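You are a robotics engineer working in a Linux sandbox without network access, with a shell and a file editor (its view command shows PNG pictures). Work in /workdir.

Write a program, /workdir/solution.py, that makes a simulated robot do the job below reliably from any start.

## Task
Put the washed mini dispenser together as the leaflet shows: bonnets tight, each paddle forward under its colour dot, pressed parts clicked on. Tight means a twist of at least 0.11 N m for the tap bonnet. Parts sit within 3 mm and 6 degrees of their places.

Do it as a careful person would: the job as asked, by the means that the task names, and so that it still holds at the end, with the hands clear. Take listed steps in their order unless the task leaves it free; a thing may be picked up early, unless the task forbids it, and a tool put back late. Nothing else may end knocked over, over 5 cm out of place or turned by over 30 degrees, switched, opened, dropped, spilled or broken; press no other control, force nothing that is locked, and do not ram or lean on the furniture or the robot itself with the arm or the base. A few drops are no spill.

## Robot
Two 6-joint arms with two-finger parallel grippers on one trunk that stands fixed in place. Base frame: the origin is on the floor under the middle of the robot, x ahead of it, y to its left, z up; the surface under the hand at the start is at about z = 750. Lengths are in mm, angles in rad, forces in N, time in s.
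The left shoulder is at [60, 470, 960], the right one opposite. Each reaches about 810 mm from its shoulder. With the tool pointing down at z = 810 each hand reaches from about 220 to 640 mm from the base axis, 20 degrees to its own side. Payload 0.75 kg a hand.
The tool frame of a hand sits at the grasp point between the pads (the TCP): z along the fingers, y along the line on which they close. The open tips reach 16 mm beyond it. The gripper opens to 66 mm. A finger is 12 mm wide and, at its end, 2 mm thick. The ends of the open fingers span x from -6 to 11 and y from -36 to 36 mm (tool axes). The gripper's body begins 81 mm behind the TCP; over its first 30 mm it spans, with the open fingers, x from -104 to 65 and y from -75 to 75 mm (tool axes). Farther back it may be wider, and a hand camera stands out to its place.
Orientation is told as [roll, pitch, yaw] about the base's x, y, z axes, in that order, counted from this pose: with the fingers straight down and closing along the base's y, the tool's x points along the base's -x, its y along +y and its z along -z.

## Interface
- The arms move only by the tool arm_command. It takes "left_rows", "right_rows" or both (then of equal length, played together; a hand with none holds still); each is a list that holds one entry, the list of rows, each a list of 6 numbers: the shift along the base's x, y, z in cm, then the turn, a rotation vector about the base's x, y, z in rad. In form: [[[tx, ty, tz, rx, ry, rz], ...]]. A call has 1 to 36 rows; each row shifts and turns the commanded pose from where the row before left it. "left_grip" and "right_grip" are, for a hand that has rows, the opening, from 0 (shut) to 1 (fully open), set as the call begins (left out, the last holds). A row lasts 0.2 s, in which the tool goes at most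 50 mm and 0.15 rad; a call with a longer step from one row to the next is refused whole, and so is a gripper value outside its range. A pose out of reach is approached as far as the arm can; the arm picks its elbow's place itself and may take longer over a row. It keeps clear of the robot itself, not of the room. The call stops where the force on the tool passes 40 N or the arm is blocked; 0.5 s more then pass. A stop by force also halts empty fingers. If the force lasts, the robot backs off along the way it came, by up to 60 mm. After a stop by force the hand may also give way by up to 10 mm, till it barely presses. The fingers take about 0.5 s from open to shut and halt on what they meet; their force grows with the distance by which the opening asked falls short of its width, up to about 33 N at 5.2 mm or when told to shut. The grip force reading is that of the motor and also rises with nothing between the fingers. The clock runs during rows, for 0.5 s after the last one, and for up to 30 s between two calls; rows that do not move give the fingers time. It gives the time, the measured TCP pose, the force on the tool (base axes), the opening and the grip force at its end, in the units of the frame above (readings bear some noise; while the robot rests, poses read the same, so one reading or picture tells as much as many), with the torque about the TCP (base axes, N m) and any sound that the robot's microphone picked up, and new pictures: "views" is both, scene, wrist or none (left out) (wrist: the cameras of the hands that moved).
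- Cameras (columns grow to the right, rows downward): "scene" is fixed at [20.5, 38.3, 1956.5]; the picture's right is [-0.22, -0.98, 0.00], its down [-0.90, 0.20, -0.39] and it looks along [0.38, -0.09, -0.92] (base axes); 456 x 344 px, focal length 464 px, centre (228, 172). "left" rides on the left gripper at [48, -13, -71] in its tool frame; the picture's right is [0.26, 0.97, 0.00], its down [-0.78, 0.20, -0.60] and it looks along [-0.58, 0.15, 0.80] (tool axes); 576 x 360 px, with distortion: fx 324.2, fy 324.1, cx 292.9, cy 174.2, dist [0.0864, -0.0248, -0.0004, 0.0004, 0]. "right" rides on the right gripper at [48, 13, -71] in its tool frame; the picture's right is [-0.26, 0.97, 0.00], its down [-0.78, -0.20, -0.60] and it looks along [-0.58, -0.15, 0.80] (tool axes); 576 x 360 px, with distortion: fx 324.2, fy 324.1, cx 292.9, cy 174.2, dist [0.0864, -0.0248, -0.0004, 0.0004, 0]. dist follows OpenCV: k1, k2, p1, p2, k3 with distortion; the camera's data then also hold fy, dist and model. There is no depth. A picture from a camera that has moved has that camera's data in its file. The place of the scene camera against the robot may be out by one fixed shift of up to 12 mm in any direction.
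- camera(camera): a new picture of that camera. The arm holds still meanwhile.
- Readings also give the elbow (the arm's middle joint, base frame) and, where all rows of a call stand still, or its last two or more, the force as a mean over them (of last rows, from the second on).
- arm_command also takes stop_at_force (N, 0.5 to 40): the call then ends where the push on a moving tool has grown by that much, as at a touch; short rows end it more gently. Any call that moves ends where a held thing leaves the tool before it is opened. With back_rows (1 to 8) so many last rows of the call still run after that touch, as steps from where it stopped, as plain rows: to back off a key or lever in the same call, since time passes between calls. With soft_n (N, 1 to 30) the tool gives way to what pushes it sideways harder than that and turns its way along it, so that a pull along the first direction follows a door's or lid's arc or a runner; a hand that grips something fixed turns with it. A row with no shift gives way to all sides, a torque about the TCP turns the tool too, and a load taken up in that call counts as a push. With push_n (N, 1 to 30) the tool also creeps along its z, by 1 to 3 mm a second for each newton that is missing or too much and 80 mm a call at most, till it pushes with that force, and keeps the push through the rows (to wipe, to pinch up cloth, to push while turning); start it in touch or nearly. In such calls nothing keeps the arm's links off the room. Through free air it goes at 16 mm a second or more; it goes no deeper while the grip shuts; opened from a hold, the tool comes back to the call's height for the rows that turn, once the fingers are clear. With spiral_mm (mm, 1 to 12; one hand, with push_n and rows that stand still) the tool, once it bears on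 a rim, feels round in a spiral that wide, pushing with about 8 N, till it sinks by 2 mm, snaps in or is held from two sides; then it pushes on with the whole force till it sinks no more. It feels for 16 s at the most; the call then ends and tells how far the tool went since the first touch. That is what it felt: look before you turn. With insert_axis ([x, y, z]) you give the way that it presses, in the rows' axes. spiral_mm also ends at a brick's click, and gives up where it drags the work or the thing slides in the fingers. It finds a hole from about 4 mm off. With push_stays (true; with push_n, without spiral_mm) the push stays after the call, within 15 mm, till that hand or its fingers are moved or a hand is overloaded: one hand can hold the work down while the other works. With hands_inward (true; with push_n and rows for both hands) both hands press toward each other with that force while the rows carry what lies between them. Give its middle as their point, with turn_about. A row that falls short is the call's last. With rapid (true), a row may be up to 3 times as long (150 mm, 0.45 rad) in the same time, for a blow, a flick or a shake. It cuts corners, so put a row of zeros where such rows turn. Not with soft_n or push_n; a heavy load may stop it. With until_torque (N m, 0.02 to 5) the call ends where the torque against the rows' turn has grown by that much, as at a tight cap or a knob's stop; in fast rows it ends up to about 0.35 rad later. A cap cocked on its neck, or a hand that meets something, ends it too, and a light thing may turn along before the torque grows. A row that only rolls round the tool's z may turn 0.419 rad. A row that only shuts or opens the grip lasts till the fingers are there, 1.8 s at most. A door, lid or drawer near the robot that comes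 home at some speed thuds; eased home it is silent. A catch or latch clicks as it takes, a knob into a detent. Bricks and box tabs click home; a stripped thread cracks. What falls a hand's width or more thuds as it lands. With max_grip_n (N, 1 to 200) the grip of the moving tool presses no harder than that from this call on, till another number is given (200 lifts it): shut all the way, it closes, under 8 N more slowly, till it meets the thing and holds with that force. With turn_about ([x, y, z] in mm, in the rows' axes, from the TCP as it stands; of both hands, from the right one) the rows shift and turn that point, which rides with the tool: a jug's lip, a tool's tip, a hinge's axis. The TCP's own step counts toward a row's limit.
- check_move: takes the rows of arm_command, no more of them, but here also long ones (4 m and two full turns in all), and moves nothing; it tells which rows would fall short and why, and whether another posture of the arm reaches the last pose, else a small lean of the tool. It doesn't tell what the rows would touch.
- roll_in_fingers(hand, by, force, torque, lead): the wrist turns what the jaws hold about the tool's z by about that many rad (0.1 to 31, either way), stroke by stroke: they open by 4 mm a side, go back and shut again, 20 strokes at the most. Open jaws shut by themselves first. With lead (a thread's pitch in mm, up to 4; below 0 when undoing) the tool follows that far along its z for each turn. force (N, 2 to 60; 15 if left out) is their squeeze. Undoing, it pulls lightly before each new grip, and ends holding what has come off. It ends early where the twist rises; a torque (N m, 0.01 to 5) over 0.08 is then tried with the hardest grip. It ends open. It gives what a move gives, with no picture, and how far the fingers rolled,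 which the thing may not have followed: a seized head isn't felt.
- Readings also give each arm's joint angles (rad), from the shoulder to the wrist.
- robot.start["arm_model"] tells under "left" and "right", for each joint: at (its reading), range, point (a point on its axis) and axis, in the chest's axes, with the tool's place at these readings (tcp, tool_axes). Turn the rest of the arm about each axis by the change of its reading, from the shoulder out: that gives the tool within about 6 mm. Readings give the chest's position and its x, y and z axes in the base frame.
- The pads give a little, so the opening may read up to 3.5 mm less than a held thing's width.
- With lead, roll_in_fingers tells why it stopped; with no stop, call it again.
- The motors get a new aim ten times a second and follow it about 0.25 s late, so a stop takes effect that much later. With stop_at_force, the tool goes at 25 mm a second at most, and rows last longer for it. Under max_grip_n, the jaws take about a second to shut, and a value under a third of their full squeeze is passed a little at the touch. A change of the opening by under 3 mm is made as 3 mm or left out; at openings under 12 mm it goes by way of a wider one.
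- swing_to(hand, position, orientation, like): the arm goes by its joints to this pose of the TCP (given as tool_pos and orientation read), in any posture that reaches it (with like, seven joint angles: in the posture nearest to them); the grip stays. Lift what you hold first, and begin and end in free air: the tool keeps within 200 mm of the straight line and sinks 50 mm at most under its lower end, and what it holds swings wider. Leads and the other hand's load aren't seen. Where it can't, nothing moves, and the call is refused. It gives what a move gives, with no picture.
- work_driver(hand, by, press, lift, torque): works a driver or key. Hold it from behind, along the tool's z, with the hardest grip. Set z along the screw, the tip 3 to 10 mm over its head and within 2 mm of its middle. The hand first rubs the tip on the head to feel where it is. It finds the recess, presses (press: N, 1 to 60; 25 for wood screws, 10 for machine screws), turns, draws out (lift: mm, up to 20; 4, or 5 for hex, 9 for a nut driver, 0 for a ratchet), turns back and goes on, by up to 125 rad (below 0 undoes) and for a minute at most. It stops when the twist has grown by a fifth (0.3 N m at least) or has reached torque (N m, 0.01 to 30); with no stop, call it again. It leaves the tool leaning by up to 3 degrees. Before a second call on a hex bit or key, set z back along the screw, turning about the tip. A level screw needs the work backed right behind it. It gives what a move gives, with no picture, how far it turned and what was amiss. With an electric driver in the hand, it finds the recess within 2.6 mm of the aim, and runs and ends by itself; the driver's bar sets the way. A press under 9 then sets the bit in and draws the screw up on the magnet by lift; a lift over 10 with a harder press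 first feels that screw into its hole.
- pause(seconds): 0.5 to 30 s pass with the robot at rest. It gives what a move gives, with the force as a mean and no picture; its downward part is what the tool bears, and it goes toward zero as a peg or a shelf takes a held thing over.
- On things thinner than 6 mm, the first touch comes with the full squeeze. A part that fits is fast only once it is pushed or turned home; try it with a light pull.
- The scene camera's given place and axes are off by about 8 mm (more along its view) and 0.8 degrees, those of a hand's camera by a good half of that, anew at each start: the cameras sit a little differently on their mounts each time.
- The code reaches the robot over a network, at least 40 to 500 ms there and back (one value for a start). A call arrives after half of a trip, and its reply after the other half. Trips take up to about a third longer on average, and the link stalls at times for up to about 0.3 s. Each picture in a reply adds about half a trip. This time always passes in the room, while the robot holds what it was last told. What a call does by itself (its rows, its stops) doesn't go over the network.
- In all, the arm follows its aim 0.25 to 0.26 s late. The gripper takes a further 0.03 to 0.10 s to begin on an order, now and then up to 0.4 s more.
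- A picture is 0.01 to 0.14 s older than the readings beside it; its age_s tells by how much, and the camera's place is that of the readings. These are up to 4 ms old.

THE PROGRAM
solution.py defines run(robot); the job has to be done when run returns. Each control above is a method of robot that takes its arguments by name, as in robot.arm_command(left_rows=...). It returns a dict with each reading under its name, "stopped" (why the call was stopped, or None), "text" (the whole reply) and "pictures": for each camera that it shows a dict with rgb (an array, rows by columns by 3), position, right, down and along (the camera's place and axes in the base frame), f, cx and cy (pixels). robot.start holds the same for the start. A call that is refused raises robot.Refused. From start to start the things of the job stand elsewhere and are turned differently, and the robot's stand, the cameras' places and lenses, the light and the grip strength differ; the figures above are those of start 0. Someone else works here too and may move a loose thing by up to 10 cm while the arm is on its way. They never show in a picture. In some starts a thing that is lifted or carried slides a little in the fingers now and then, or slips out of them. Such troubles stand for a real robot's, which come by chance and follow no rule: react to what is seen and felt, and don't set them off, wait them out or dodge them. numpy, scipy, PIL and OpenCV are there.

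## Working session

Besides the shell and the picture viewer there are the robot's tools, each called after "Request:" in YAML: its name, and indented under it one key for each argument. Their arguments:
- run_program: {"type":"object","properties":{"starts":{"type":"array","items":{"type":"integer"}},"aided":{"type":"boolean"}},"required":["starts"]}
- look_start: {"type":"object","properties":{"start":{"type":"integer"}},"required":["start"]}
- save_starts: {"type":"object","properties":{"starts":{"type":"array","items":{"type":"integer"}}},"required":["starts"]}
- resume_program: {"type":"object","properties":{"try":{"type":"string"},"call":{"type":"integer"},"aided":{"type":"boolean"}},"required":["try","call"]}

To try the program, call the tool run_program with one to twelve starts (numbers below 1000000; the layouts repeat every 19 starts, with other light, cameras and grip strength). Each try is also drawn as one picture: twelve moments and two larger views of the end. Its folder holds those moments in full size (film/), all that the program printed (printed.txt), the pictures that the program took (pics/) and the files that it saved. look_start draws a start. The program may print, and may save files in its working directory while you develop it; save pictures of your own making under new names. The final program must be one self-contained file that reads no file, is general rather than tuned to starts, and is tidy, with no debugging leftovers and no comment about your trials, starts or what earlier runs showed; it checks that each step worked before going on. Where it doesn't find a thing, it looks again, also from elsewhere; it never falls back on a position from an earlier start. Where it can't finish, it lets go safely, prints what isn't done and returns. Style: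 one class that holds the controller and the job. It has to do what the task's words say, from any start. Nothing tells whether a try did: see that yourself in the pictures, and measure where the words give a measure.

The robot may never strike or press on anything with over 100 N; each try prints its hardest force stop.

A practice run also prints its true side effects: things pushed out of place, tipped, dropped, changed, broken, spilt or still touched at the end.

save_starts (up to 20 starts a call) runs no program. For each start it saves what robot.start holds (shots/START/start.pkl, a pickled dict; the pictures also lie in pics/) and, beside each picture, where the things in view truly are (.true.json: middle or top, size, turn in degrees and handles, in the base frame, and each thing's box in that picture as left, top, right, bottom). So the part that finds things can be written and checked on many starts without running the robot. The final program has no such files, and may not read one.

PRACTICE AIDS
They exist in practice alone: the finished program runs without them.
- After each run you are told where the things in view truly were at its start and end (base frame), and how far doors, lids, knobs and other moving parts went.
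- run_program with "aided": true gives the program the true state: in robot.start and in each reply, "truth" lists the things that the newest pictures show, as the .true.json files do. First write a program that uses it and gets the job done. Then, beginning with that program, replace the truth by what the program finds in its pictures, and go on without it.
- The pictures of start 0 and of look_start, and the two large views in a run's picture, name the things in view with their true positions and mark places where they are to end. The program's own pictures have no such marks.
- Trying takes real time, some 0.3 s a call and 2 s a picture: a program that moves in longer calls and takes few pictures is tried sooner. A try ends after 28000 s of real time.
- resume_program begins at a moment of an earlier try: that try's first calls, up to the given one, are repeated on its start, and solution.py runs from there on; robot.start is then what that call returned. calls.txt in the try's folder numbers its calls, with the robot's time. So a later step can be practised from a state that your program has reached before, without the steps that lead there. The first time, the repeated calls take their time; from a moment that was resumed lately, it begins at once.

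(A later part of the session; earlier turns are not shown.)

```bash
cd /workdir && ls && wc -l src/*.py solution.py && ls runs 2>/dev/null | tail -5; ls -d */ | head -30
```

```text
dev
pics
runs
shots
solution.py
src
src_ctx3
src_ctx4
src_ctx6
src_ctx7
src_ctx8
start0
tmp
   173 src/a_geo.py
   165 src/b_mod.py
   168 src/c_vis.py
   175 src/d_est.py
   246 src/e_mov.py
   165 src/f_fnd.py
   203 src/g_hnd.py
   255 src/h_job.py
  1650 solution.py
  3200 total
026_start3
027_start3
028_start3
029_start3
030_start3
dev/
pics/
runs/
shots/
src/
src_ctx3/
src_ctx4/
src_ctx6/
src_ctx7/
src_ctx8/
start0/
tmp/
```

```bash
cd /workdir && cat src/h_job.py
```

```text
    # ------------------------------------------------------------ fitting parts

    def place(self, seat, offset=(0, 0, 0)):
        """The pose of a part in its seat, or that far off it."""
        return self.where(seat.base) @ seat.pose @ frame(offset)

    def misfit(self, part, seat):
        """The step from a seat to the part, in the seat's frame; turns in which the part looks the same don't count."""
        pose = inv(self.place(seat)) @ self.where(part)
        period = 2 * np.pi / (part.kind.turns or 1000)
        return np.r_[pose[:3, 3], pose[:2, 2], (heading(pose[:2, 0]) + period / 2) % period - period / 2]

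    def bring(self, arm, part, seat):
        """Holds the part just over where it enters its seat."""
        spin = self.best_spin(arm, part, self.place(seat, seat.stop))
        if spin is None:
            return False

        def joints(height):
            tool = self.tool_for(arm, part, self.place(seat, seat.entry - 3 * UP) @ spin)
            return self.above(arm, tool, self.foot(arm, part), height)

        def check():
            view = self.snap(arm)
            self.check_dispenser(view, seat.base)
            return self.inspect(view, part)

        for _ in range(3):
            if not (self.travel(arm, joints(28)) and check()):
                return False
            self.state_of('seen', arm, part, seat)
            self.follow(arm, [joints(14)], pace=5.0)
            self.steer(arm, self.foot(arm, part), self.place(seat, seat.entry + 5 * UP)[:3, 3])
            if not check():
                return False
            self.state_of('seen', arm, part, seat)
            if norm(self.misfit(part, seat)[3:5]) < 3.5 * DEG:
                break
        twist = self.misfit(part, seat)[5] / self.where(arm)[2, 2]
        if abs(twist) > 0.5 * DEG:
            self.follow(arm, [arm.joints - twist * np.eye(6)[5]], pace=3.0)
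        off = self.settle(arm, self.foot(arm, part), self.place(seat, seat.entry + 3 * UP)[:3, 3])
        self.state_of('settled', arm, part, seat)
        return off < 2

    def lower(self, arm, part, seat, drop, force, aside=0):
        """Takes the held part that much farther down, pushing with that force if it meets something. Gives its height."""
        offset = np.r_[seat.stop[:2], max(self.misfit(part, seat)[2] - drop, seat.stop[2])]
        self.steer(arm, self.foot(arm, part), self.place(seat, offset + aside)[:3, 3], -force * UP)
        self.state_of(f'lower {drop} {force} {aside}', arm, part, seat)
        return self.misfit(part, seat)[2] - seat.stop[2]

    def insert(self, arm, part, seat):
        """Takes the held part from its seat's entry to where the hand lets go. On the rim it feels round for the way in."""
        rim = 2.2 if seat.way == "screw" else max(3.5, 0.5 * (seat.entry - seat.stop)[2])
        force, height, asides = 0, self.misfit(part, seat)[2] - seat.stop[2], list(ring(3, 0, sides=6))
        while height > 2 and force < 8 and self.holds(arm, part):
            before, height = height, self.lower(arm, part, seat, 8, force)
            while force and asides and height > max(before - 1, rim):
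                height = self.lower(arm, part, seat, 8, 2, asides.pop())
            force += 2.5 * (before - height < 2)
        return height < rim and self.holds(arm, part)

    def press(self, part, seat):
        """Presses a part down with the shut fingertips till it clicks."""
        arm = self.right
        top, height = carried(self.place(seat), part.shape.high * UP), max(self.misfit(part, seat)[2], 0)
        tool = self.best_tool(arm, top, HEEL, 0, [part])
        if tool is None or not self.travel(arm, self.above(arm, tool, HEEL, height + 14), grip=0):
            return
        self.settle(arm, HEEL, top + (height + 4) * UP, within=1.5, tries=2)
        for force in PUSHES:
            if not self.fast:
                self.steer(arm, HEEL, top, -force * UP)
                self.state_of(f'press {force} {carried(self.where(arm), HEEL) - top}', arm)
        self.relax(arm)
        self.loosen(part, doubts(0.5, 5, 1, 0))
        self.follow(arm, [self.lifted(arm, arm.joints, HEEL, 30)], pace=10.0)

    def push_in(self, part, seat):
        """Pushes the pan home with the shut fingertips."""
        arm, ahead, way = self.right, self.place(seat)[:3, 0], -self.misfit(part, seat)[0]
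        tool = self.best_tool(arm, self.place(seat, (part.shape.low[0], 0, 13))[:3, 3], TOE, 0, [part], -(way + 12) * ahead)
        if tool is None or not self.travel(arm, self.joints_for(arm, frame(-(way + 12) * ahead) @ tool), grip=0):
            return
        for force in (2, 6):
            self.glide(arm, tool, force=force * ahead, pace=4.0)
            self.state_of(f'push in {force} {step_to(tool, self.where(arm)) * DG} {self.true("pan")} {self.true("disp")}', arm)
        short = min(step_to(tool, self.where(arm))[:3] @ ahead + 1, 0)
        self.put(part, seat.pose @ frame((short, 0, 0)), doubts(1.5, 0.5, 0.5, 1), seat.base)
        self.glide(arm, frame(-25 * ahead + 20 * UP) @ self.where(arm), pace=10.0)

    def best_stroke(self, part, seat):
        """The arm, and the tool's poses in a bonnet's frame, for a long stroke with little lean and a well bent elbow."""
        choices, angles = [], np.arange(8, -9, -1) * STROKE_STEP
        for arm in (self.right, self.left):
            tree = self.obstacles(arm, but=[part, self.other(arm)])
            for lean in LEANS:
                tools = np.array([frame(part.kind.hold) @ tool_axes(angle, lean) @ frame(-HUB) for angle in angles])
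                able = self.merits(arm, self.place(seat) @ tools, part.kind.width + 10, tree) > -np.inf
                able &= self.joints_for(arm, self.place(seat, seat.stop) @ tools)[:, 2] > 0.58 + 0.5 * lean
                runs = np.cumsum(~able)
                stroke = tools[able & (runs == np.bincount(runs, able).argmax())]
                choices.append((min(len(stroke), 10) + len(stroke) / 10 - 7 * lean - (arm is self.left), arm, stroke))
        self.log('strokes', [(c[1].name[0], len(c[2]), round(float(c[0]), 1)) for c in choices])
        return max(choices, key=lambda choice: choice[0])[1:]

    def screw(self, part, seat):
        """Turns a bonnet down stroke by stroke, till it has gone its whole thread and twice resists the twist."""
        arm, stroke = self.best_stroke(part, seat)
        width, height, resisted = part.kind.width + 10, min(self.misfit(part, seat)[2], THREAD), 0

        def tools():
            return self.place(seat, max(height, 0) * UP) @ stroke

        if not ((arm is self.right or self.park(self.right)) and self.travel(arm, self.above(arm, tools()[0], HUB, 25), grip=width)):
            return
        for count in range(int(40 / (len(stroke) * STROKE_STEP))):
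            if resisted or count % 3 == 0:
                view = self.snap(arm)
                self.check_dispenser(view, but=part)
                if not self.track(view, part, doubts(1, 4, 1, 0)):
                    break
                self.log('bonnet', self.misfit(part, seat) * DG)
                self.fast = resisted > 1 and height < 1
                if self.fast:
                    break
            if not count:
                self.settle(arm, HUB, carried(tools()[0], HUB), within=1.0, tries=3)
            path = self.joints_for(arm, tools())
            self.follow(arm, path, force=-3 * UP, grip=0, wait=4, max_grip_n=SQUEEZE["bonnet"], until_torque=0.22)
            resists = bool(self.reply["stopped"]) or self.reply[arm.name + "_torque"][2] > 0.2
            self.state_of(f'stroke {count} {height:.1f} {self.reply[arm.name + "_torque"]} {self.true("bonnet", self.place(seat)[:3, 3])} {self.true("disp")}', arm)
            went, cocked = norm(path - arm.joints, axis=1).argmin(), resists and height > THREAD / 2
            height, resisted = height - (not cocked) * PITCH * went * STROKE_STEP / (2 * np.pi), (resisted + 1) * resists
            self.loosen(self.dispenser, doubts(0.5, 0, 0, 0.2))
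            self.put(part, seat.pose @ frame(max(height, 0) * UP), doubts(0.2, 1, 0.5, 0.1), seat.base)
            self.follow(arm, path[max(went - 1, 0)::-1], grip=0 if cocked else width, wait=2, rest=1)
        self.withdraw(arm, width)
        self.park(self.left)

    def secure(self, arm, part, seat):
        """Lets go of an inserted part, and makes it fast in its own way. False if that didn't work."""
        self.fast = False
        for force in PUSHES if seat.way == "press" and not seat.stop[2] else ():
            if not self.fast:
                self.lower(arm, part, seat, 3, force)
        if not self.release(arm, part, seat.base):
            return False
        self.log('let go', self.misfit(part, seat) * DG, self.true(part.name, self.where(part)[:3, 3]))
        for _ in range(2):
            astray = (np.abs(self.misfit(part, seat)) > [40 if seat.way == "slide" else 5, 5, 12, 0.15, 0.15, 0.07]).any()
            if seat.way == "lay" or astray or self.seated(part, seat):
                break
            {"press": self.press, "slide": self.push_in, "screw": self.screw}[seat.way](part, seat)
            if not self.confirm(arm, part):
                return False
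        return self.seated(part, seat)

    def seated(self, part, seat):
        """Whether a part shows in its seat. A click or a rising twist is needed where due, and vouches for the last millimetres."""
        misfit, due = self.misfit(part, seat), seat.way in ("press", "screw")
        self.log('misfit', part.name, misfit * DG, self.true(part.name, self.where(part)[:3, 3]), self.true('disp'))
        slack = 2 if seat.way == "press" or part.name == "spring" else 1
        return ((self.fast or not due) and norm(misfit[:3]) < 2.8 * slack
                and norm(misfit[3:5]) < 5 * slack * DEG and abs(misfit[5]) < 4.5 * DEG)

    def fit(self, seat, spares):
        """Fits one of these parts in its seat, trying anew after what goes wrong; gives that part, or None."""
        arm = self.right
        for attempt in range(7):
            part = min(spares, key=lambda part: (part.anchor is None, part.parent is None))
            if part.anchor is None and not self.locate(part):
                return None
            if part.parent is not arm:
                plan = self.plan(arm, part, self.resting(part), self.place(seat, seat.stop))
                if part.parent is None and plan.merit < -5 and self.relay(part, self.place(seat, seat.stop), plan.merit):
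                    continue
                if plan.merit == -np.inf or not self.take(part, plan):
                    self.free_hand(arm)
                    continue
            brought = self.bring(arm, part, seat)
            if brought and self.insert(arm, part, seat):
                if self.secure(arm, part, seat):
                    return part
            else:
                self.relax(arm)
                if attempt % 3 == 2 or not (brought and self.holds(arm, part)):
                    self.free_hand(arm)
        return None

    # ------------------------------------------------------------ the job

    def seats(self):
        """The leaflet's steps. entry is where a part first meets its seat, and stop where the hand lets go of it."""
        def seat(name, place, way, entry, stop=(0, 0, 0), base=self.dispenser):
            return Record(name=name, base=base, pose=frame(place), way=way, entry=np.array(entry), stop=np.array(stop))

        def at_taps(name, height, way, entry, stop=0):
            return [seat(name.format(colour), (*tap[:2], height), way, entry * UP, stop * UP) for colour, tap in TAPS.items()]

        collar, pan = self.parts[1], self.parts[4]
        return [seat("baffle", PEG - 14.5 * UP, "press", 15 * UP, 8 * UP), seat("collar", TANK - 39 * UP, "lay", 14 * UP),
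                seat("spike", 8 * UP, "press", 14 * UP, base=collar), seat("filter", BOSS - 8.8 * UP, "press", 10 * UP),
                seat("pan", (-89.2, 0, 8), "slide", (-26, 0, 10), (-26, 0, 0)), seat("grille", 18 * UP, "lay", 6 * UP, base=pan),
                *at_taps("plunger", 150, "lay", 17), *at_taps("spring", 164.3, "lay", 38, 8),
                *at_taps("bonnet", 158.8, "screw", 21, THREAD), *at_taps("{} paddle", 186.2, "press", 16)]

    def get_bearings(self):
        """Finds the dispenser and its parts, and learns the errors of arms and cameras on the way."""
        for arm in (self.right, self.left):
            self.calibrate_camera(self.take_view(arm))
        if not (self.park(self.left) and self.find_dispenser(self.right)):
            return False
        for arm, parts in ((self.right, self.parts[4:]), (self.left, self.parts[:4])):
            self.calibrate(arm, VIEWS[arm.name])
            if arm is self.right:
                self.put(self.surroundings, self.where(self.dispenser), doubts(0.1, 0.1, 0.01, 0.01))
            self.survey(arm, carried(self.where(self.surroundings), SPOTS[arm.name][:6]), parts)
            self.park(arm)
        return True

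    def draw_near(self):
        """Slides the dispenser toward the right arm where its tank is too far off."""
        pose = self.where(self.dispenser)
        beyond = norm((carried(pose, TANK) - SHOULDER["right"] - self.state[self.right.index[6:9]])[:2]) - TANK_REACH
        self.log('beyond', beyond)
        if beyond > 15:
            self.shift(self.right, pose[:3, :3] @ [-0.96, -0.4, 0] * beyond)

    def slide_back(self):
        """Slides the dispenser back to near where it stood."""
        for _ in range(2):
            way = step_to(self.where(self.dispenser), self.where(self.surroundings))[:3] * [1, 1, 0]
            self.log('displaced', way)
            if norm(way) > 38:
                self.shift(self.right, way - 25 * unit(way))

    def work(self):
        """Does the job; gives the steps that are left."""
        steps, spares = self.seats(), list(self.parts)
        if self.get_bearings():
            self.checkpoint('surveyed')
            self.draw_near()
            while steps:
                if steps[0].way == "slide":
                    self.slide_back()
                self.tag = steps[0].name
                part = self.fit(steps[0], [part for part in spares if part.name == steps[0].name])
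                if part is None:
                    break
                spares.remove(part)
                steps.pop(0)
        return steps
```

```bash
cd /workdir && cat src/a_geo.py src/b_mod.py
```

```text
"""Puts the washed mini dispenser together as its leaflet shows.

Lengths are in mm, angles in rad, forces in N. A pose is a 4 x 4 matrix; a step between two poses is a shift
and a rotation vector. The hand cameras match the outlines of simple models of all things. One Kalman filter
holds where the things are, how they sit in the fingers, and how far the arms and cameras are from their readings.
"""
from itertools import product
from types import SimpleNamespace as Record

import cv2
import numpy as np
from numpy.linalg import inv, norm
from scipy.sparse.csgraph import dijkstra
from scipy.spatial import cKDTree
from scipy.spatial.transform import Rotation

DEG = np.pi / 180
UP = np.array([0.0, 0.0, 1.0])
TABLE = 750.0
TRAY_FLOOR = 754.0


# ---------------------------------------------------------------- poses and kinematics

SHOULDER = {"left": np.array([60.0, 470.0, 960.0]), "right": np.array([60.0, -470.0, 960.0])}
UPPER_ARM, ELBOW_SET, FOREARM, HAND = np.hypot(60, 300), np.arctan2(60, 300), 300.0, 200.0
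JOINT_LOW = np.array([-2.9, -1.7, 0.42, -2.9, 0.3, -2.95])
JOINT_HIGH = np.array([2.9, 1.17, 2.9, 2.9, 2.15, 2.95])
WORK_LOW, WORK_HIGH = np.array([[-2.8, -1.6, 0.44, -0.95, 0.42, -2.6], [2.8, 1.15, 2.8, 0.95, 2.13, 2.6]])  # for fine work
SLIP = np.array([2.5, 3.5, 5, 3, 3.5, 3.5]) * 1e-3  # how unevenly each joint follows its command
AIM_DOUBT = np.array([2, 2, 2, 0.006, 0.006, 0.004])
FINE = [1, 0, 4]  # the three joints that shift the tool by a few centimetres most evenly
STIFFNESS = np.array([145, 235, 300, 80, 150, 60]) * 1e3  # N mm for each rad


def frame(position=(0, 0, 0), turn=(0, 0, 0)):
    pose = np.eye(4)
    pose[:3, :3], pose[:3, 3] = cv2.Rodrigues(np.array(turn, float))[0], position
    return pose


def spun(angle):
    return frame(turn=(0, 0, angle))


def raised(pose, height):
    return frame((0, 0, height)) @ pose


def nudged(pose, step):
    """The pose shifted, and turned about its own origin."""
    result = frame(pose[:3, 3] + step[:3], step[3:])
    result[:3, :3] = result[:3, :3] @ pose[:3, :3]
    return result


def step_to(start, end):
    return np.r_[end[:3, 3] - start[:3, 3], Rotation.from_matrix(end[:3, :3] @ start[:3, :3].T).as_rotvec()]


def carried(pose, points):
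    return np.asarray(points, float) @ pose[..., :3, :3].swapaxes(-1, -2) + (
        pose[:3, 3] if pose.ndim == 2 else pose[:, None, :3, 3])


def unit(vectors):
    return vectors / (norm(vectors, axis=-1, keepdims=True) + 1e-12)


def heading(vector):
    return np.arctan2(vector[1], vector[0])


def slopes(function, at, step=1e-5):
    """Jacobian by differences."""
    value = function(at)
    return np.stack([(function(at + change) - value) / step for change in np.eye(len(at)) * step], -1)


def forward(joints):
    """Tool poses and elbows, from the shoulder, for one row of joint angles or many."""
    q = np.atleast_2d(joints)
    elbow = Rotation.from_euler("ZY", np.c_[q[:, 0], q[:, 1] + ELBOW_SET]).apply(UPPER_ARM * UP)
    forearm = Rotation.from_euler("ZY", np.c_[q[:, 0], q[:, 1] + q[:, 2]])
    tool = np.tile(np.eye(4), (len(q), 1, 1))
    tool[:, :3, :3] = (forearm * Rotation.from_euler("ZYZ", q[:, 3:])).as_matrix()
    tool[:, :3, 3] = elbow + forearm.apply(FOREARM * UP) + HAND * tool[:, :3, 2]
    return (tool, elbow) if np.ndim(joints) == 2 else (tool[0], elbow[0])


def inverse(tools):
    """Joint angles, elbow up, for one tool pose or many; a stretched arm where they are out of reach."""
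    tool = np.reshape(tools, (-1, 4, 4))
    x, y, z = (tool[:, :3, 3] - HAND * tool[:, :3, 2]).T
    bend = np.arccos(np.clip((x * x + y * y + z * z - UPPER_ARM ** 2 - FOREARM ** 2) / (2 * UPPER_ARM * FOREARM), -1, 1))
    lean = np.arctan2(np.hypot(x, y), z) - np.arctan2(FOREARM * np.sin(bend), UPPER_ARM + FOREARM * np.cos(bend))
    forearm = Rotation.from_euler("ZY", np.c_[np.arctan2(y, x), lean + bend]).as_matrix()
    w = forearm.swapaxes(1, 2) @ tool[:, :3, :3]
    q = np.c_[np.arctan2(y, x), lean - ELBOW_SET, bend + ELBOW_SET, np.arctan2(w[:, 1, 2], w[:, 0, 2]),
              np.arccos(np.clip(w[:, 2, 2], -1, 1)), np.arctan2(w[:, 2, 1], -w[:, 2, 0])]
    return q if np.ndim(tools) == 3 else q[0]


def command(joints, trend=0.0):
    """The command that brings the joints to these angles against their weight and, turning that way, their friction."""
    fore = FOREARM * np.sin(joints[1] + joints[2])
    reach = UPPER_ARM * np.sin(joints[1] + ELBOW_SET) + fore
    sag = [0, 0.057 * reach - 3, 0.02 * fore, 0, 10 * np.sin(joints[1] + joints[2] + joints[4]), 0]
    return joints + (trend * np.array([2.6, 4.4 + 0.033 * reach, 7.8, 2.2, 3.5, 2.2]) - sag) / 1000


def tool_axes(azimuth, lean):
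    """Fingers down, but leaning so that they point a little toward the azimuth; the camera trails behind."""
    return spun(azimuth) @ frame(turn=(0, np.pi - lean, 0))


# ---------------------------------------------------------------- models

def ring(radius, z, long=0.0, wide=0.0, sides=32):
    """A level circle, or a rectangle with round corners whose straight parts span +-long and +-wide."""
    angle = (np.arange(sides) + 0.5) * 2 * np.pi / sides
    c, s = np.cos(angle), np.sin(angle)
    radius = max(radius, 0.02) * (1 + (np.pi / sides) ** 2 / 3)
    return np.c_[radius * c + long * np.sign(c), radius * s + wide * np.sign(s), np.full(sides, float(z))]


def loft(rings, pose=np.eye(4), marks=None, contour=True):
    """The skin over a run of rings: from the bottom outward, up the outside, and in again at the top.

    marks numbers the rings that show as edges (by default, those where the skin bends sharply); contour tells
    whether the solid's outline shows, too.
    """
    here = carried(pose, rings)
    along = np.roll(here, -1, 1)
    normal = unit(np.cross(along[1:] - here[:-1], here[1:] - along[:-1]))
    faces = np.concatenate([np.stack([here[:-1], along[:-1], along[1:]], 2),
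                            np.stack([here[:-1], along[1:], here[1:]], 2)]).reshape(-1, 3, 3)
    rounds = np.stack([here[1:-1], along[1:-1], normal[1:], normal[:-1]], 2)
    seams = np.stack([here[:-1], here[1:], np.roll(normal, 1, 1), normal], 2)
    edges = np.concatenate([rounds, seams]).reshape(-1, 4, 3)
    sharp = (edges[:, 2] * edges[:, 3]).sum(1) < 0.8
    if marks is not None:
        sharp = np.isin(np.arange(len(edges)) // here.shape[1] + 1, marks)
    keep = (sharp | contour) & (norm(edges[:, 1] - edges[:, 0], axis=1) > 0.05)
    area = norm(np.cross(faces[:, 1] - faces[:, 0], faces[:, 2] - faces[:, 0]), axis=1)
    return Record(faces=faces[area > 0.1], edges=edges[keep], sharp=sharp[keep])


def lathe(profile, at=(0, 0, 0), turn=(0, 0, 0), sides=32, **shown):
    """A solid of revolution, or a rounded box, from the arguments of its rings."""
    return loft([ring(*row, sides=sides) for row in profile], frame(at, turn), **shown)


def block(low, high, **shown):
    (x, y, z), middle = np.subtract(high, low) / 2, np.add(high, low) / 2
    return lathe([(0, -z), (0, -z, x, y), (0, z, x, y), (0, z)], middle, sides=4, **shown)


def surface(faces, spacing):
    """Points all over these triangles, about this far apart."""
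    area = norm(np.cross(faces[:, 1] - faces[:, 0], faces[:, 2] - faces[:, 0]), axis=1) / 2
    random, count = np.random.default_rng(0), int(8 * area.sum() / spacing ** 2)
    points = np.einsum("ni,nij->nj", random.dirichlet([1, 1, 1], count),
                       faces[random.choice(len(faces), count, p=area / area.sum())])
    points = np.vstack([faces.reshape(-1, 3), points])
    return points[np.unique(np.round(points / spacing), axis=0, return_index=True)[1]]


def model(*solids, spacing=3.0):
    shape = Record(**{key: np.concatenate([vars(solid)[key] for solid in solids]) for key in vars(solids[0])})
    shape.points = surface(shape.faces, spacing)
    shape.low, shape.high = shape.points.min(0), shape.points.max(0)
    return shape


def finger(width, side, grown=0.0):
    """One finger in the tool's frame, with the jaws this far apart."""
    tip = np.array([[-1, 0, 15.7], [8.8, 0, 15.7], [8.8, 2.1, 15.7], [-1, 2.1, 15.7]])
    root = np.array([[-29, 7.6, -62], [20, 7.6, -62], [24.5, 35.5, -62], [-29, 35.5, -62]])
    back = root - [0, 0, 19]
    rings = np.array([np.tile(back.mean(0), (4, 1)), back, root, tip, np.tile(tip.mean(0), (4, 1))])
    rings = (rings + grown * np.array([[-1, -1, 1], [1, -1, 1], [1, 1, 1], [-1, 1, 1]]) + [0, width / 2, 0]) * [1, side, 1]
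    return loft(rings[:, ::side])


def finger_edges(width):
    """The edges of the fingers that stand out against the room, as a model."""
    lines = np.array([[[-1.5, 0.14, 14.3], [-17, 4.36, -28.6]], [[0.5, 0, 15.7], [7.3, 0, 15.7]],
                      [[9.1, 2.7, 14.3], [14.9, 15.1, -14.6]]]) + [0, width / 2, 0]
    lines = np.concatenate([lines, lines * [1, -1, 1]])
    edges = np.concatenate([lines, np.tile([0.0, 0.0, -1.0], (6, 2, 1))], 1)
    return Record(faces=np.zeros((0, 3, 3)), edges=edges, sharp=np.ones(6, bool))


FACING = (0, -np.pi / 2, 0)  # turns a solid's axis toward the front of the dispenser
TANK = np.array([39.5, 0.0, 229.0])
PEG = np.array([39.5, 0.0, 164.5])
BOSS = np.array([99.0, -75.7, 238.8])
TAPS = {"red": np.array([-90.8, 48.15, 167.9]), "blue": np.array([-90.8, -48.15, 167.9])}
DOTS = {colour: np.array([-45.0, tap[1], 206.2]) for colour, tap in TAPS.items()}
UNSEEN = {"marks": (), "contour": False}


def line(start, end, normal):
    """A lone edge that shows from one side."""
    return Record(faces=np.zeros((0, 3, 3)), edges=np.array([[start, end, normal, normal]], float), sharp=np.ones(1, bool))


def dispenser_model():
    """Its origin is on the table under its middle; x runs from its front to its back."""
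    solids = [
        lathe([(0, 0), (24, 0, 60, 76), (24, 223, 60, 76), (17, 229, 61, 76), (61.8, 229), (61.8, 160), (54, 152),
               (6.2, 152), (6.2, PEG[2]), (0, PEG[2])], TANK * [1, 1, 0], sides=64, marks=(4,), contour=False),
        lathe([(0, -9), (4.4, -9), (4.4, 0), (0, 0)], BOSS, **UNSEEN),
        block((-125.5, -83, 0), (-44, 83, 7), **UNSEEN), block((-60, -86, 0), (-44, 86, 30), **UNSEEN),
        line((-44.6, -69, 183.3), (-44.6, 69, 183.3), (-1, 0, 0))]
    for tap, dot in zip(TAPS.values(), DOTS.values()):
        side = np.sign(tap[1])
        solids += [
            lathe([(0, -52), (4.5, -52), (6, -39), (13.1, -35), (13.1, 0), (9.6, 0), (9.6, -18), (0, -18)], tap,
                  marks=(5,), contour=False),
            lathe([(13.12, -32), (13.12, -19.2), (13.12, -1)], tap, marks=(1,)),
            line((-44.6, side * 70.45, 120), (-44.6, side * 70.45, 182), (-1, 0, 0)),
            lathe([(0, 0), (15, 0), (15, 3), (9, 3), (9, 36), (0, 36)], (-44, tap[1], 142), FACING, **UNSEEN),
            lathe([(0, -0.3), (6.95, -0.3), (6.95, 0), (0, 0)], dot, FACING, marks=(2,), contour=False),
            block((-123, side * 79.7 - 3, 0), (-60, side * 79.7 + 3, 16), **UNSEEN)]
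    return model(*solids, spacing=4.0)


def surroundings_model():
    """Room to keep out of, behind the trays, in the dispenser's frame."""
    leaning = [[(135, y, 0), (290, y, 0), (290, y, 280), (275, y, 280)] for y in (-120, -620)]
    return model(loft(np.array(leaning), **UNSEEN), block((235, -120, 0), (245, 620, 450), **UNSEEN), spacing=12.0)


def paddle_model():
    """The hub stands on the origin and the blade slopes down along -x."""
    half = np.array([(-8.5, 6.75), (-25.1, 13.4), (-42.3, 13.2), (-46.2, 10.5), (-48, 6.3)])
    rim = np.r_[half, half[::-1] * [1, -1]]
    top = np.c_[rim, 20.5 + 0.308 * rim[:, 0]]
    low = top - 2.5 * UP
    blade = loft(np.array([np.tile(low.mean(0), (10, 1)), low, top, np.tile(top.mean(0), (10, 1))]), marks=())
    return model(lathe([(0, 0.2), (8.9, 0.2), (8.9, 17.7), (6.7, 19.9), (0, 19.9)], marks=()), blade, spacing=2.0)


def kind(shape, tint, probes, hold, width, turns=0, floor=0.0, squash=1.0, grain=1e-4):
    """A kind of part.

    tint is its colour, as the logs of red and blue over green; probes are points where that and its grain show.
    hold is the point that the fingertips pinch, and width how thick the part is there. turns tells how many times it looks the
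    same in a full turn (0 for round ones), floor how high it lies over a tray, and squash how a grip flattens it.
    """
    edges = shape.edges * ([[1, squash, 1]] * 2 + [[squash, 1, squash]] * 2)
    pinched = Record(**{**vars(shape), "faces": shape.faces * [1, squash, 1], "edges": edges})
    return Record(shape=shape, pinched=pinched, tint=np.array(tint), probes=np.array(probes, float), hold=np.array(hold, float),
                  width=width, turns=turns, floor=floor, grain=grain)


def upright(*heights):
    return [(0, 0, z) for z in heights]


KINDS = {
    "baffle": kind(
        model(lathe([(0, 17.4), (47.6, 17.4), (47.6, 19.8), (9, 19.8), (9, 34), (8, 35), (0, 35)], sides=48, marks=(3, 5)),
              lathe([(0, 0), (43, 0), (43, 17.4), (0, 17.4)], **UNSEEN)),
        (-0.5, 0.42), ring(36, 20, sides=8), (0, 0, 28.5), 18.0, floor=-1.0),
    "collar": kind(
        model(lathe([(0, 0.5), (32.5, 0.5), (58, 30), (58, 39.6), (77.8, 39.6), (77.8, 41.9), (74.6, 47.1), (59.8, 47.9),
                     (56.2, 44.3), (55.3, 31), (30.9, 4.2), (9.8, 4.2), (9.8, 21.2), (0, 21.2)], sides=48, marks=(7, 9, 10, 12))),
        (0, 0), np.r_[ring(67, 47, sides=8), upright(21)], (0, 0, 15), 19.6),
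    "spike": kind(
        model(lathe([(0, 0.5), (13.5, 0.5), (13.5, 15.9), (12.2, 16.9), (8.55, 16.9), (8.55, 27), (7.45, 33), (4.8, 37.5),
                     (2.5, 39), (0, 39)], marks=(2, 3, 4)), spacing=2.0),
        (0.04, -0.15), upright(8, 15, 22, 30), (0, 0, 24), 17.1),
    "filter": kind(
        model(lathe([(0, 0.2), (10, 0.2), (10, 18.5), (8.5, 19.6), (6.55, 19.9), (0, 19.9)], marks=(4,)), spacing=2.0),
        (-0.52, -0.46), ring(8, 3, sides=6), (0, 0, 14), 20.0),
    "pan": kind(
        model(lathe([(0, 1), (6, 1, 21.4, 67.6), (7.5, 3, 21.4, 67.6), (7.5, 23.6, 21.4, 67.6), (4.75, 23.6, 21.4, 67.6),
                     (4.75, 4, 21.4, 67.6), (0, 4)], sides=16, marks=(4,)),
              *[line((-23, side * 65.5, 18.5), (23, side * 65.5, 18.5), (0, -side, 0.1)) for side in (1, -1)]),
        (0, 0), ring(0, 15, 14, 58, sides=4).tolist() + upright(15), (27.5, 0, 15), 2.8, turns=2),
    "grille": kind(
        model(block((-24.3, -70.2, 0.5), (24.3, 70.2, 3.8), marks=()), block((-20.4, -3.7, 3.8), (20.4, 3.7, 13.5), marks=(2,))),
        (-0.03, 0.05), ring(0, 3, 22, 50, sides=4).tolist() + upright(10), (-14, 0, 10), 7.4, turns=2, floor=8.0),
    "plunger": kind(
        model(lathe([(0, 1), (8.1, 1), (8.9, 2), (8.9, 13.5), (8.1, 14.3), (3, 14.3), (3, 51.3), (2.3, 52), (0, 52)], marks=(5,)),
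              spacing=2.0),
        (0.11, -0.42), upright(2, 4, 6), (0, 0, 42), 6.0, squash=0.7),
    "spring": kind(
        model(lathe([(0, 1.3), (6.05, 1.3), (6.05, 16.7), (4.7, 16.7), (4.7, 2), (0, 2)], marks=()), spacing=2.0),
        (-0.07, -0.02), np.r_[ring(4, 4, sides=4), ring(4, 13, sides=4)], (0, 0, 13), 13.0, grain=0.09),
    "bonnet": kind(
        model(lathe([(0, 0.4), (16.5, 0.4), (16.5, 24.7), (15.3, 26), (3.8, 26), (3.8, 10), (0, 10)], marks=(2, 4)), spacing=2.0),
        (0, 0), np.r_[ring(10, 26, sides=4), upright(5)], (0, 0, 17), 33.0),
    "red paddle": kind(paddle_model(), (0.8, 0.09), [(0, 0, 15), (-20, 0, 13), (-40, 7, 7), (-40, -7, 7)], (0, 0, 13.5), 17.8, 1),
    "blue paddle": kind(paddle_model(), (-0.36, 0.52), [(0, 0, 15), (-20, 0, 13), (-40, 7, 7), (-40, -7, 7)], (0, 0, 13.5), 17.8, 1),
}


PINCH = np.array([3.5, 0.0, 13.0])  # where the fingertips meet a part, in the tool's frame
HUB = np.array([1.0, 0.0, 13.0])  # the same for a part that they turn
HEEL, TOE = np.array([7.0, 0.0, 15.7]), np.array([-1.0, 0.0, 15.7])  # where shut, leaning fingers press down and ahead
THREAD, PITCH = 6.0, 2.0  # how far a bonnet goes down its thread, and how far in a turn
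STROKE_STEP = 8 * DEG
PUSHES = (6, 13, 18, 22, 26, 30)
SQUEEZE = {"spring": 8, "bonnet": 20}
LEANS = np.array([0, 8, 15, 21, 25, 28, 31, 34, 38, 45]) * DEG


# Views of the dispenser (spot, distance, slope, swing), and spots round it where its parts lie
VIEWS = {"right": [((-30, 0, 200), 250, 55, 15), ((-70, 0, 170), 220, 30, -45), ((-70, 0, 170), 220, 45, 15),
                   ((-70, 0, 150), 230, 60, -30)],
         "left": [((-30, 0, 200), 280, 40, 0), ((-70, 0, 170), 240, 30, 35), ((-70, 0, 170), 250, 50, -10)]}
SPOTS = {"right": [(20, -290, 10), (-120, -230, 10), (-120, -370, 10), (-60, -300, 10), (20, -200, 10), (20, -390, 10),
                   (-170, -60, 0), (-170, 50, 0), (-60, -480, 0), (-180, -300, 0)],
         "left": [(-100, 270, 10), (-60, 390, 10), (50, 420, 10), (50, 270, 10), (-130, 400, 10), (120, 330, 10),
                  (-30, 500, 0), (-30, 180, 0), (-180, 200, 0)]}
TRAYS = model(block((-200, 143, 0), (110, 450, 12)), block((-205, -440, 0), (105, -128, 12)), spacing=6.0).points
TANK_REACH = 640.0  # how far from its shoulder the hand can work down in the tank


def opening(part):
    """How wide the fingers go down round a part."""
    return max(part.kind.width + 15, 24)


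def hand_points(width):
    """Points on the fingers and on the rest of the hand, in the tool's frame."""
    fingers = FINGER_POINTS + [0, width / 2, 0]
    return np.vstack([fingers, fingers * [1, -1, 1], PALM_POINTS])


FINGER_POINTS = np.vstack([surface(finger(0, 1).faces, 7.0), [p for p in surface(finger(0, 1).faces, 3.0) if p[2] > -8]])
PALM_POINTS = model(block((-20, -75, -108), (28, 75, -81)), block((-104, -25, -140), (-20, 25, -84)),
                    block((-35, -28, -215), (25, 28, -108)), spacing=10.0).points
CAMERA_POINTS = model(block((-8, -8, -17), (8, 8, 0)), spacing=6.0).points
```

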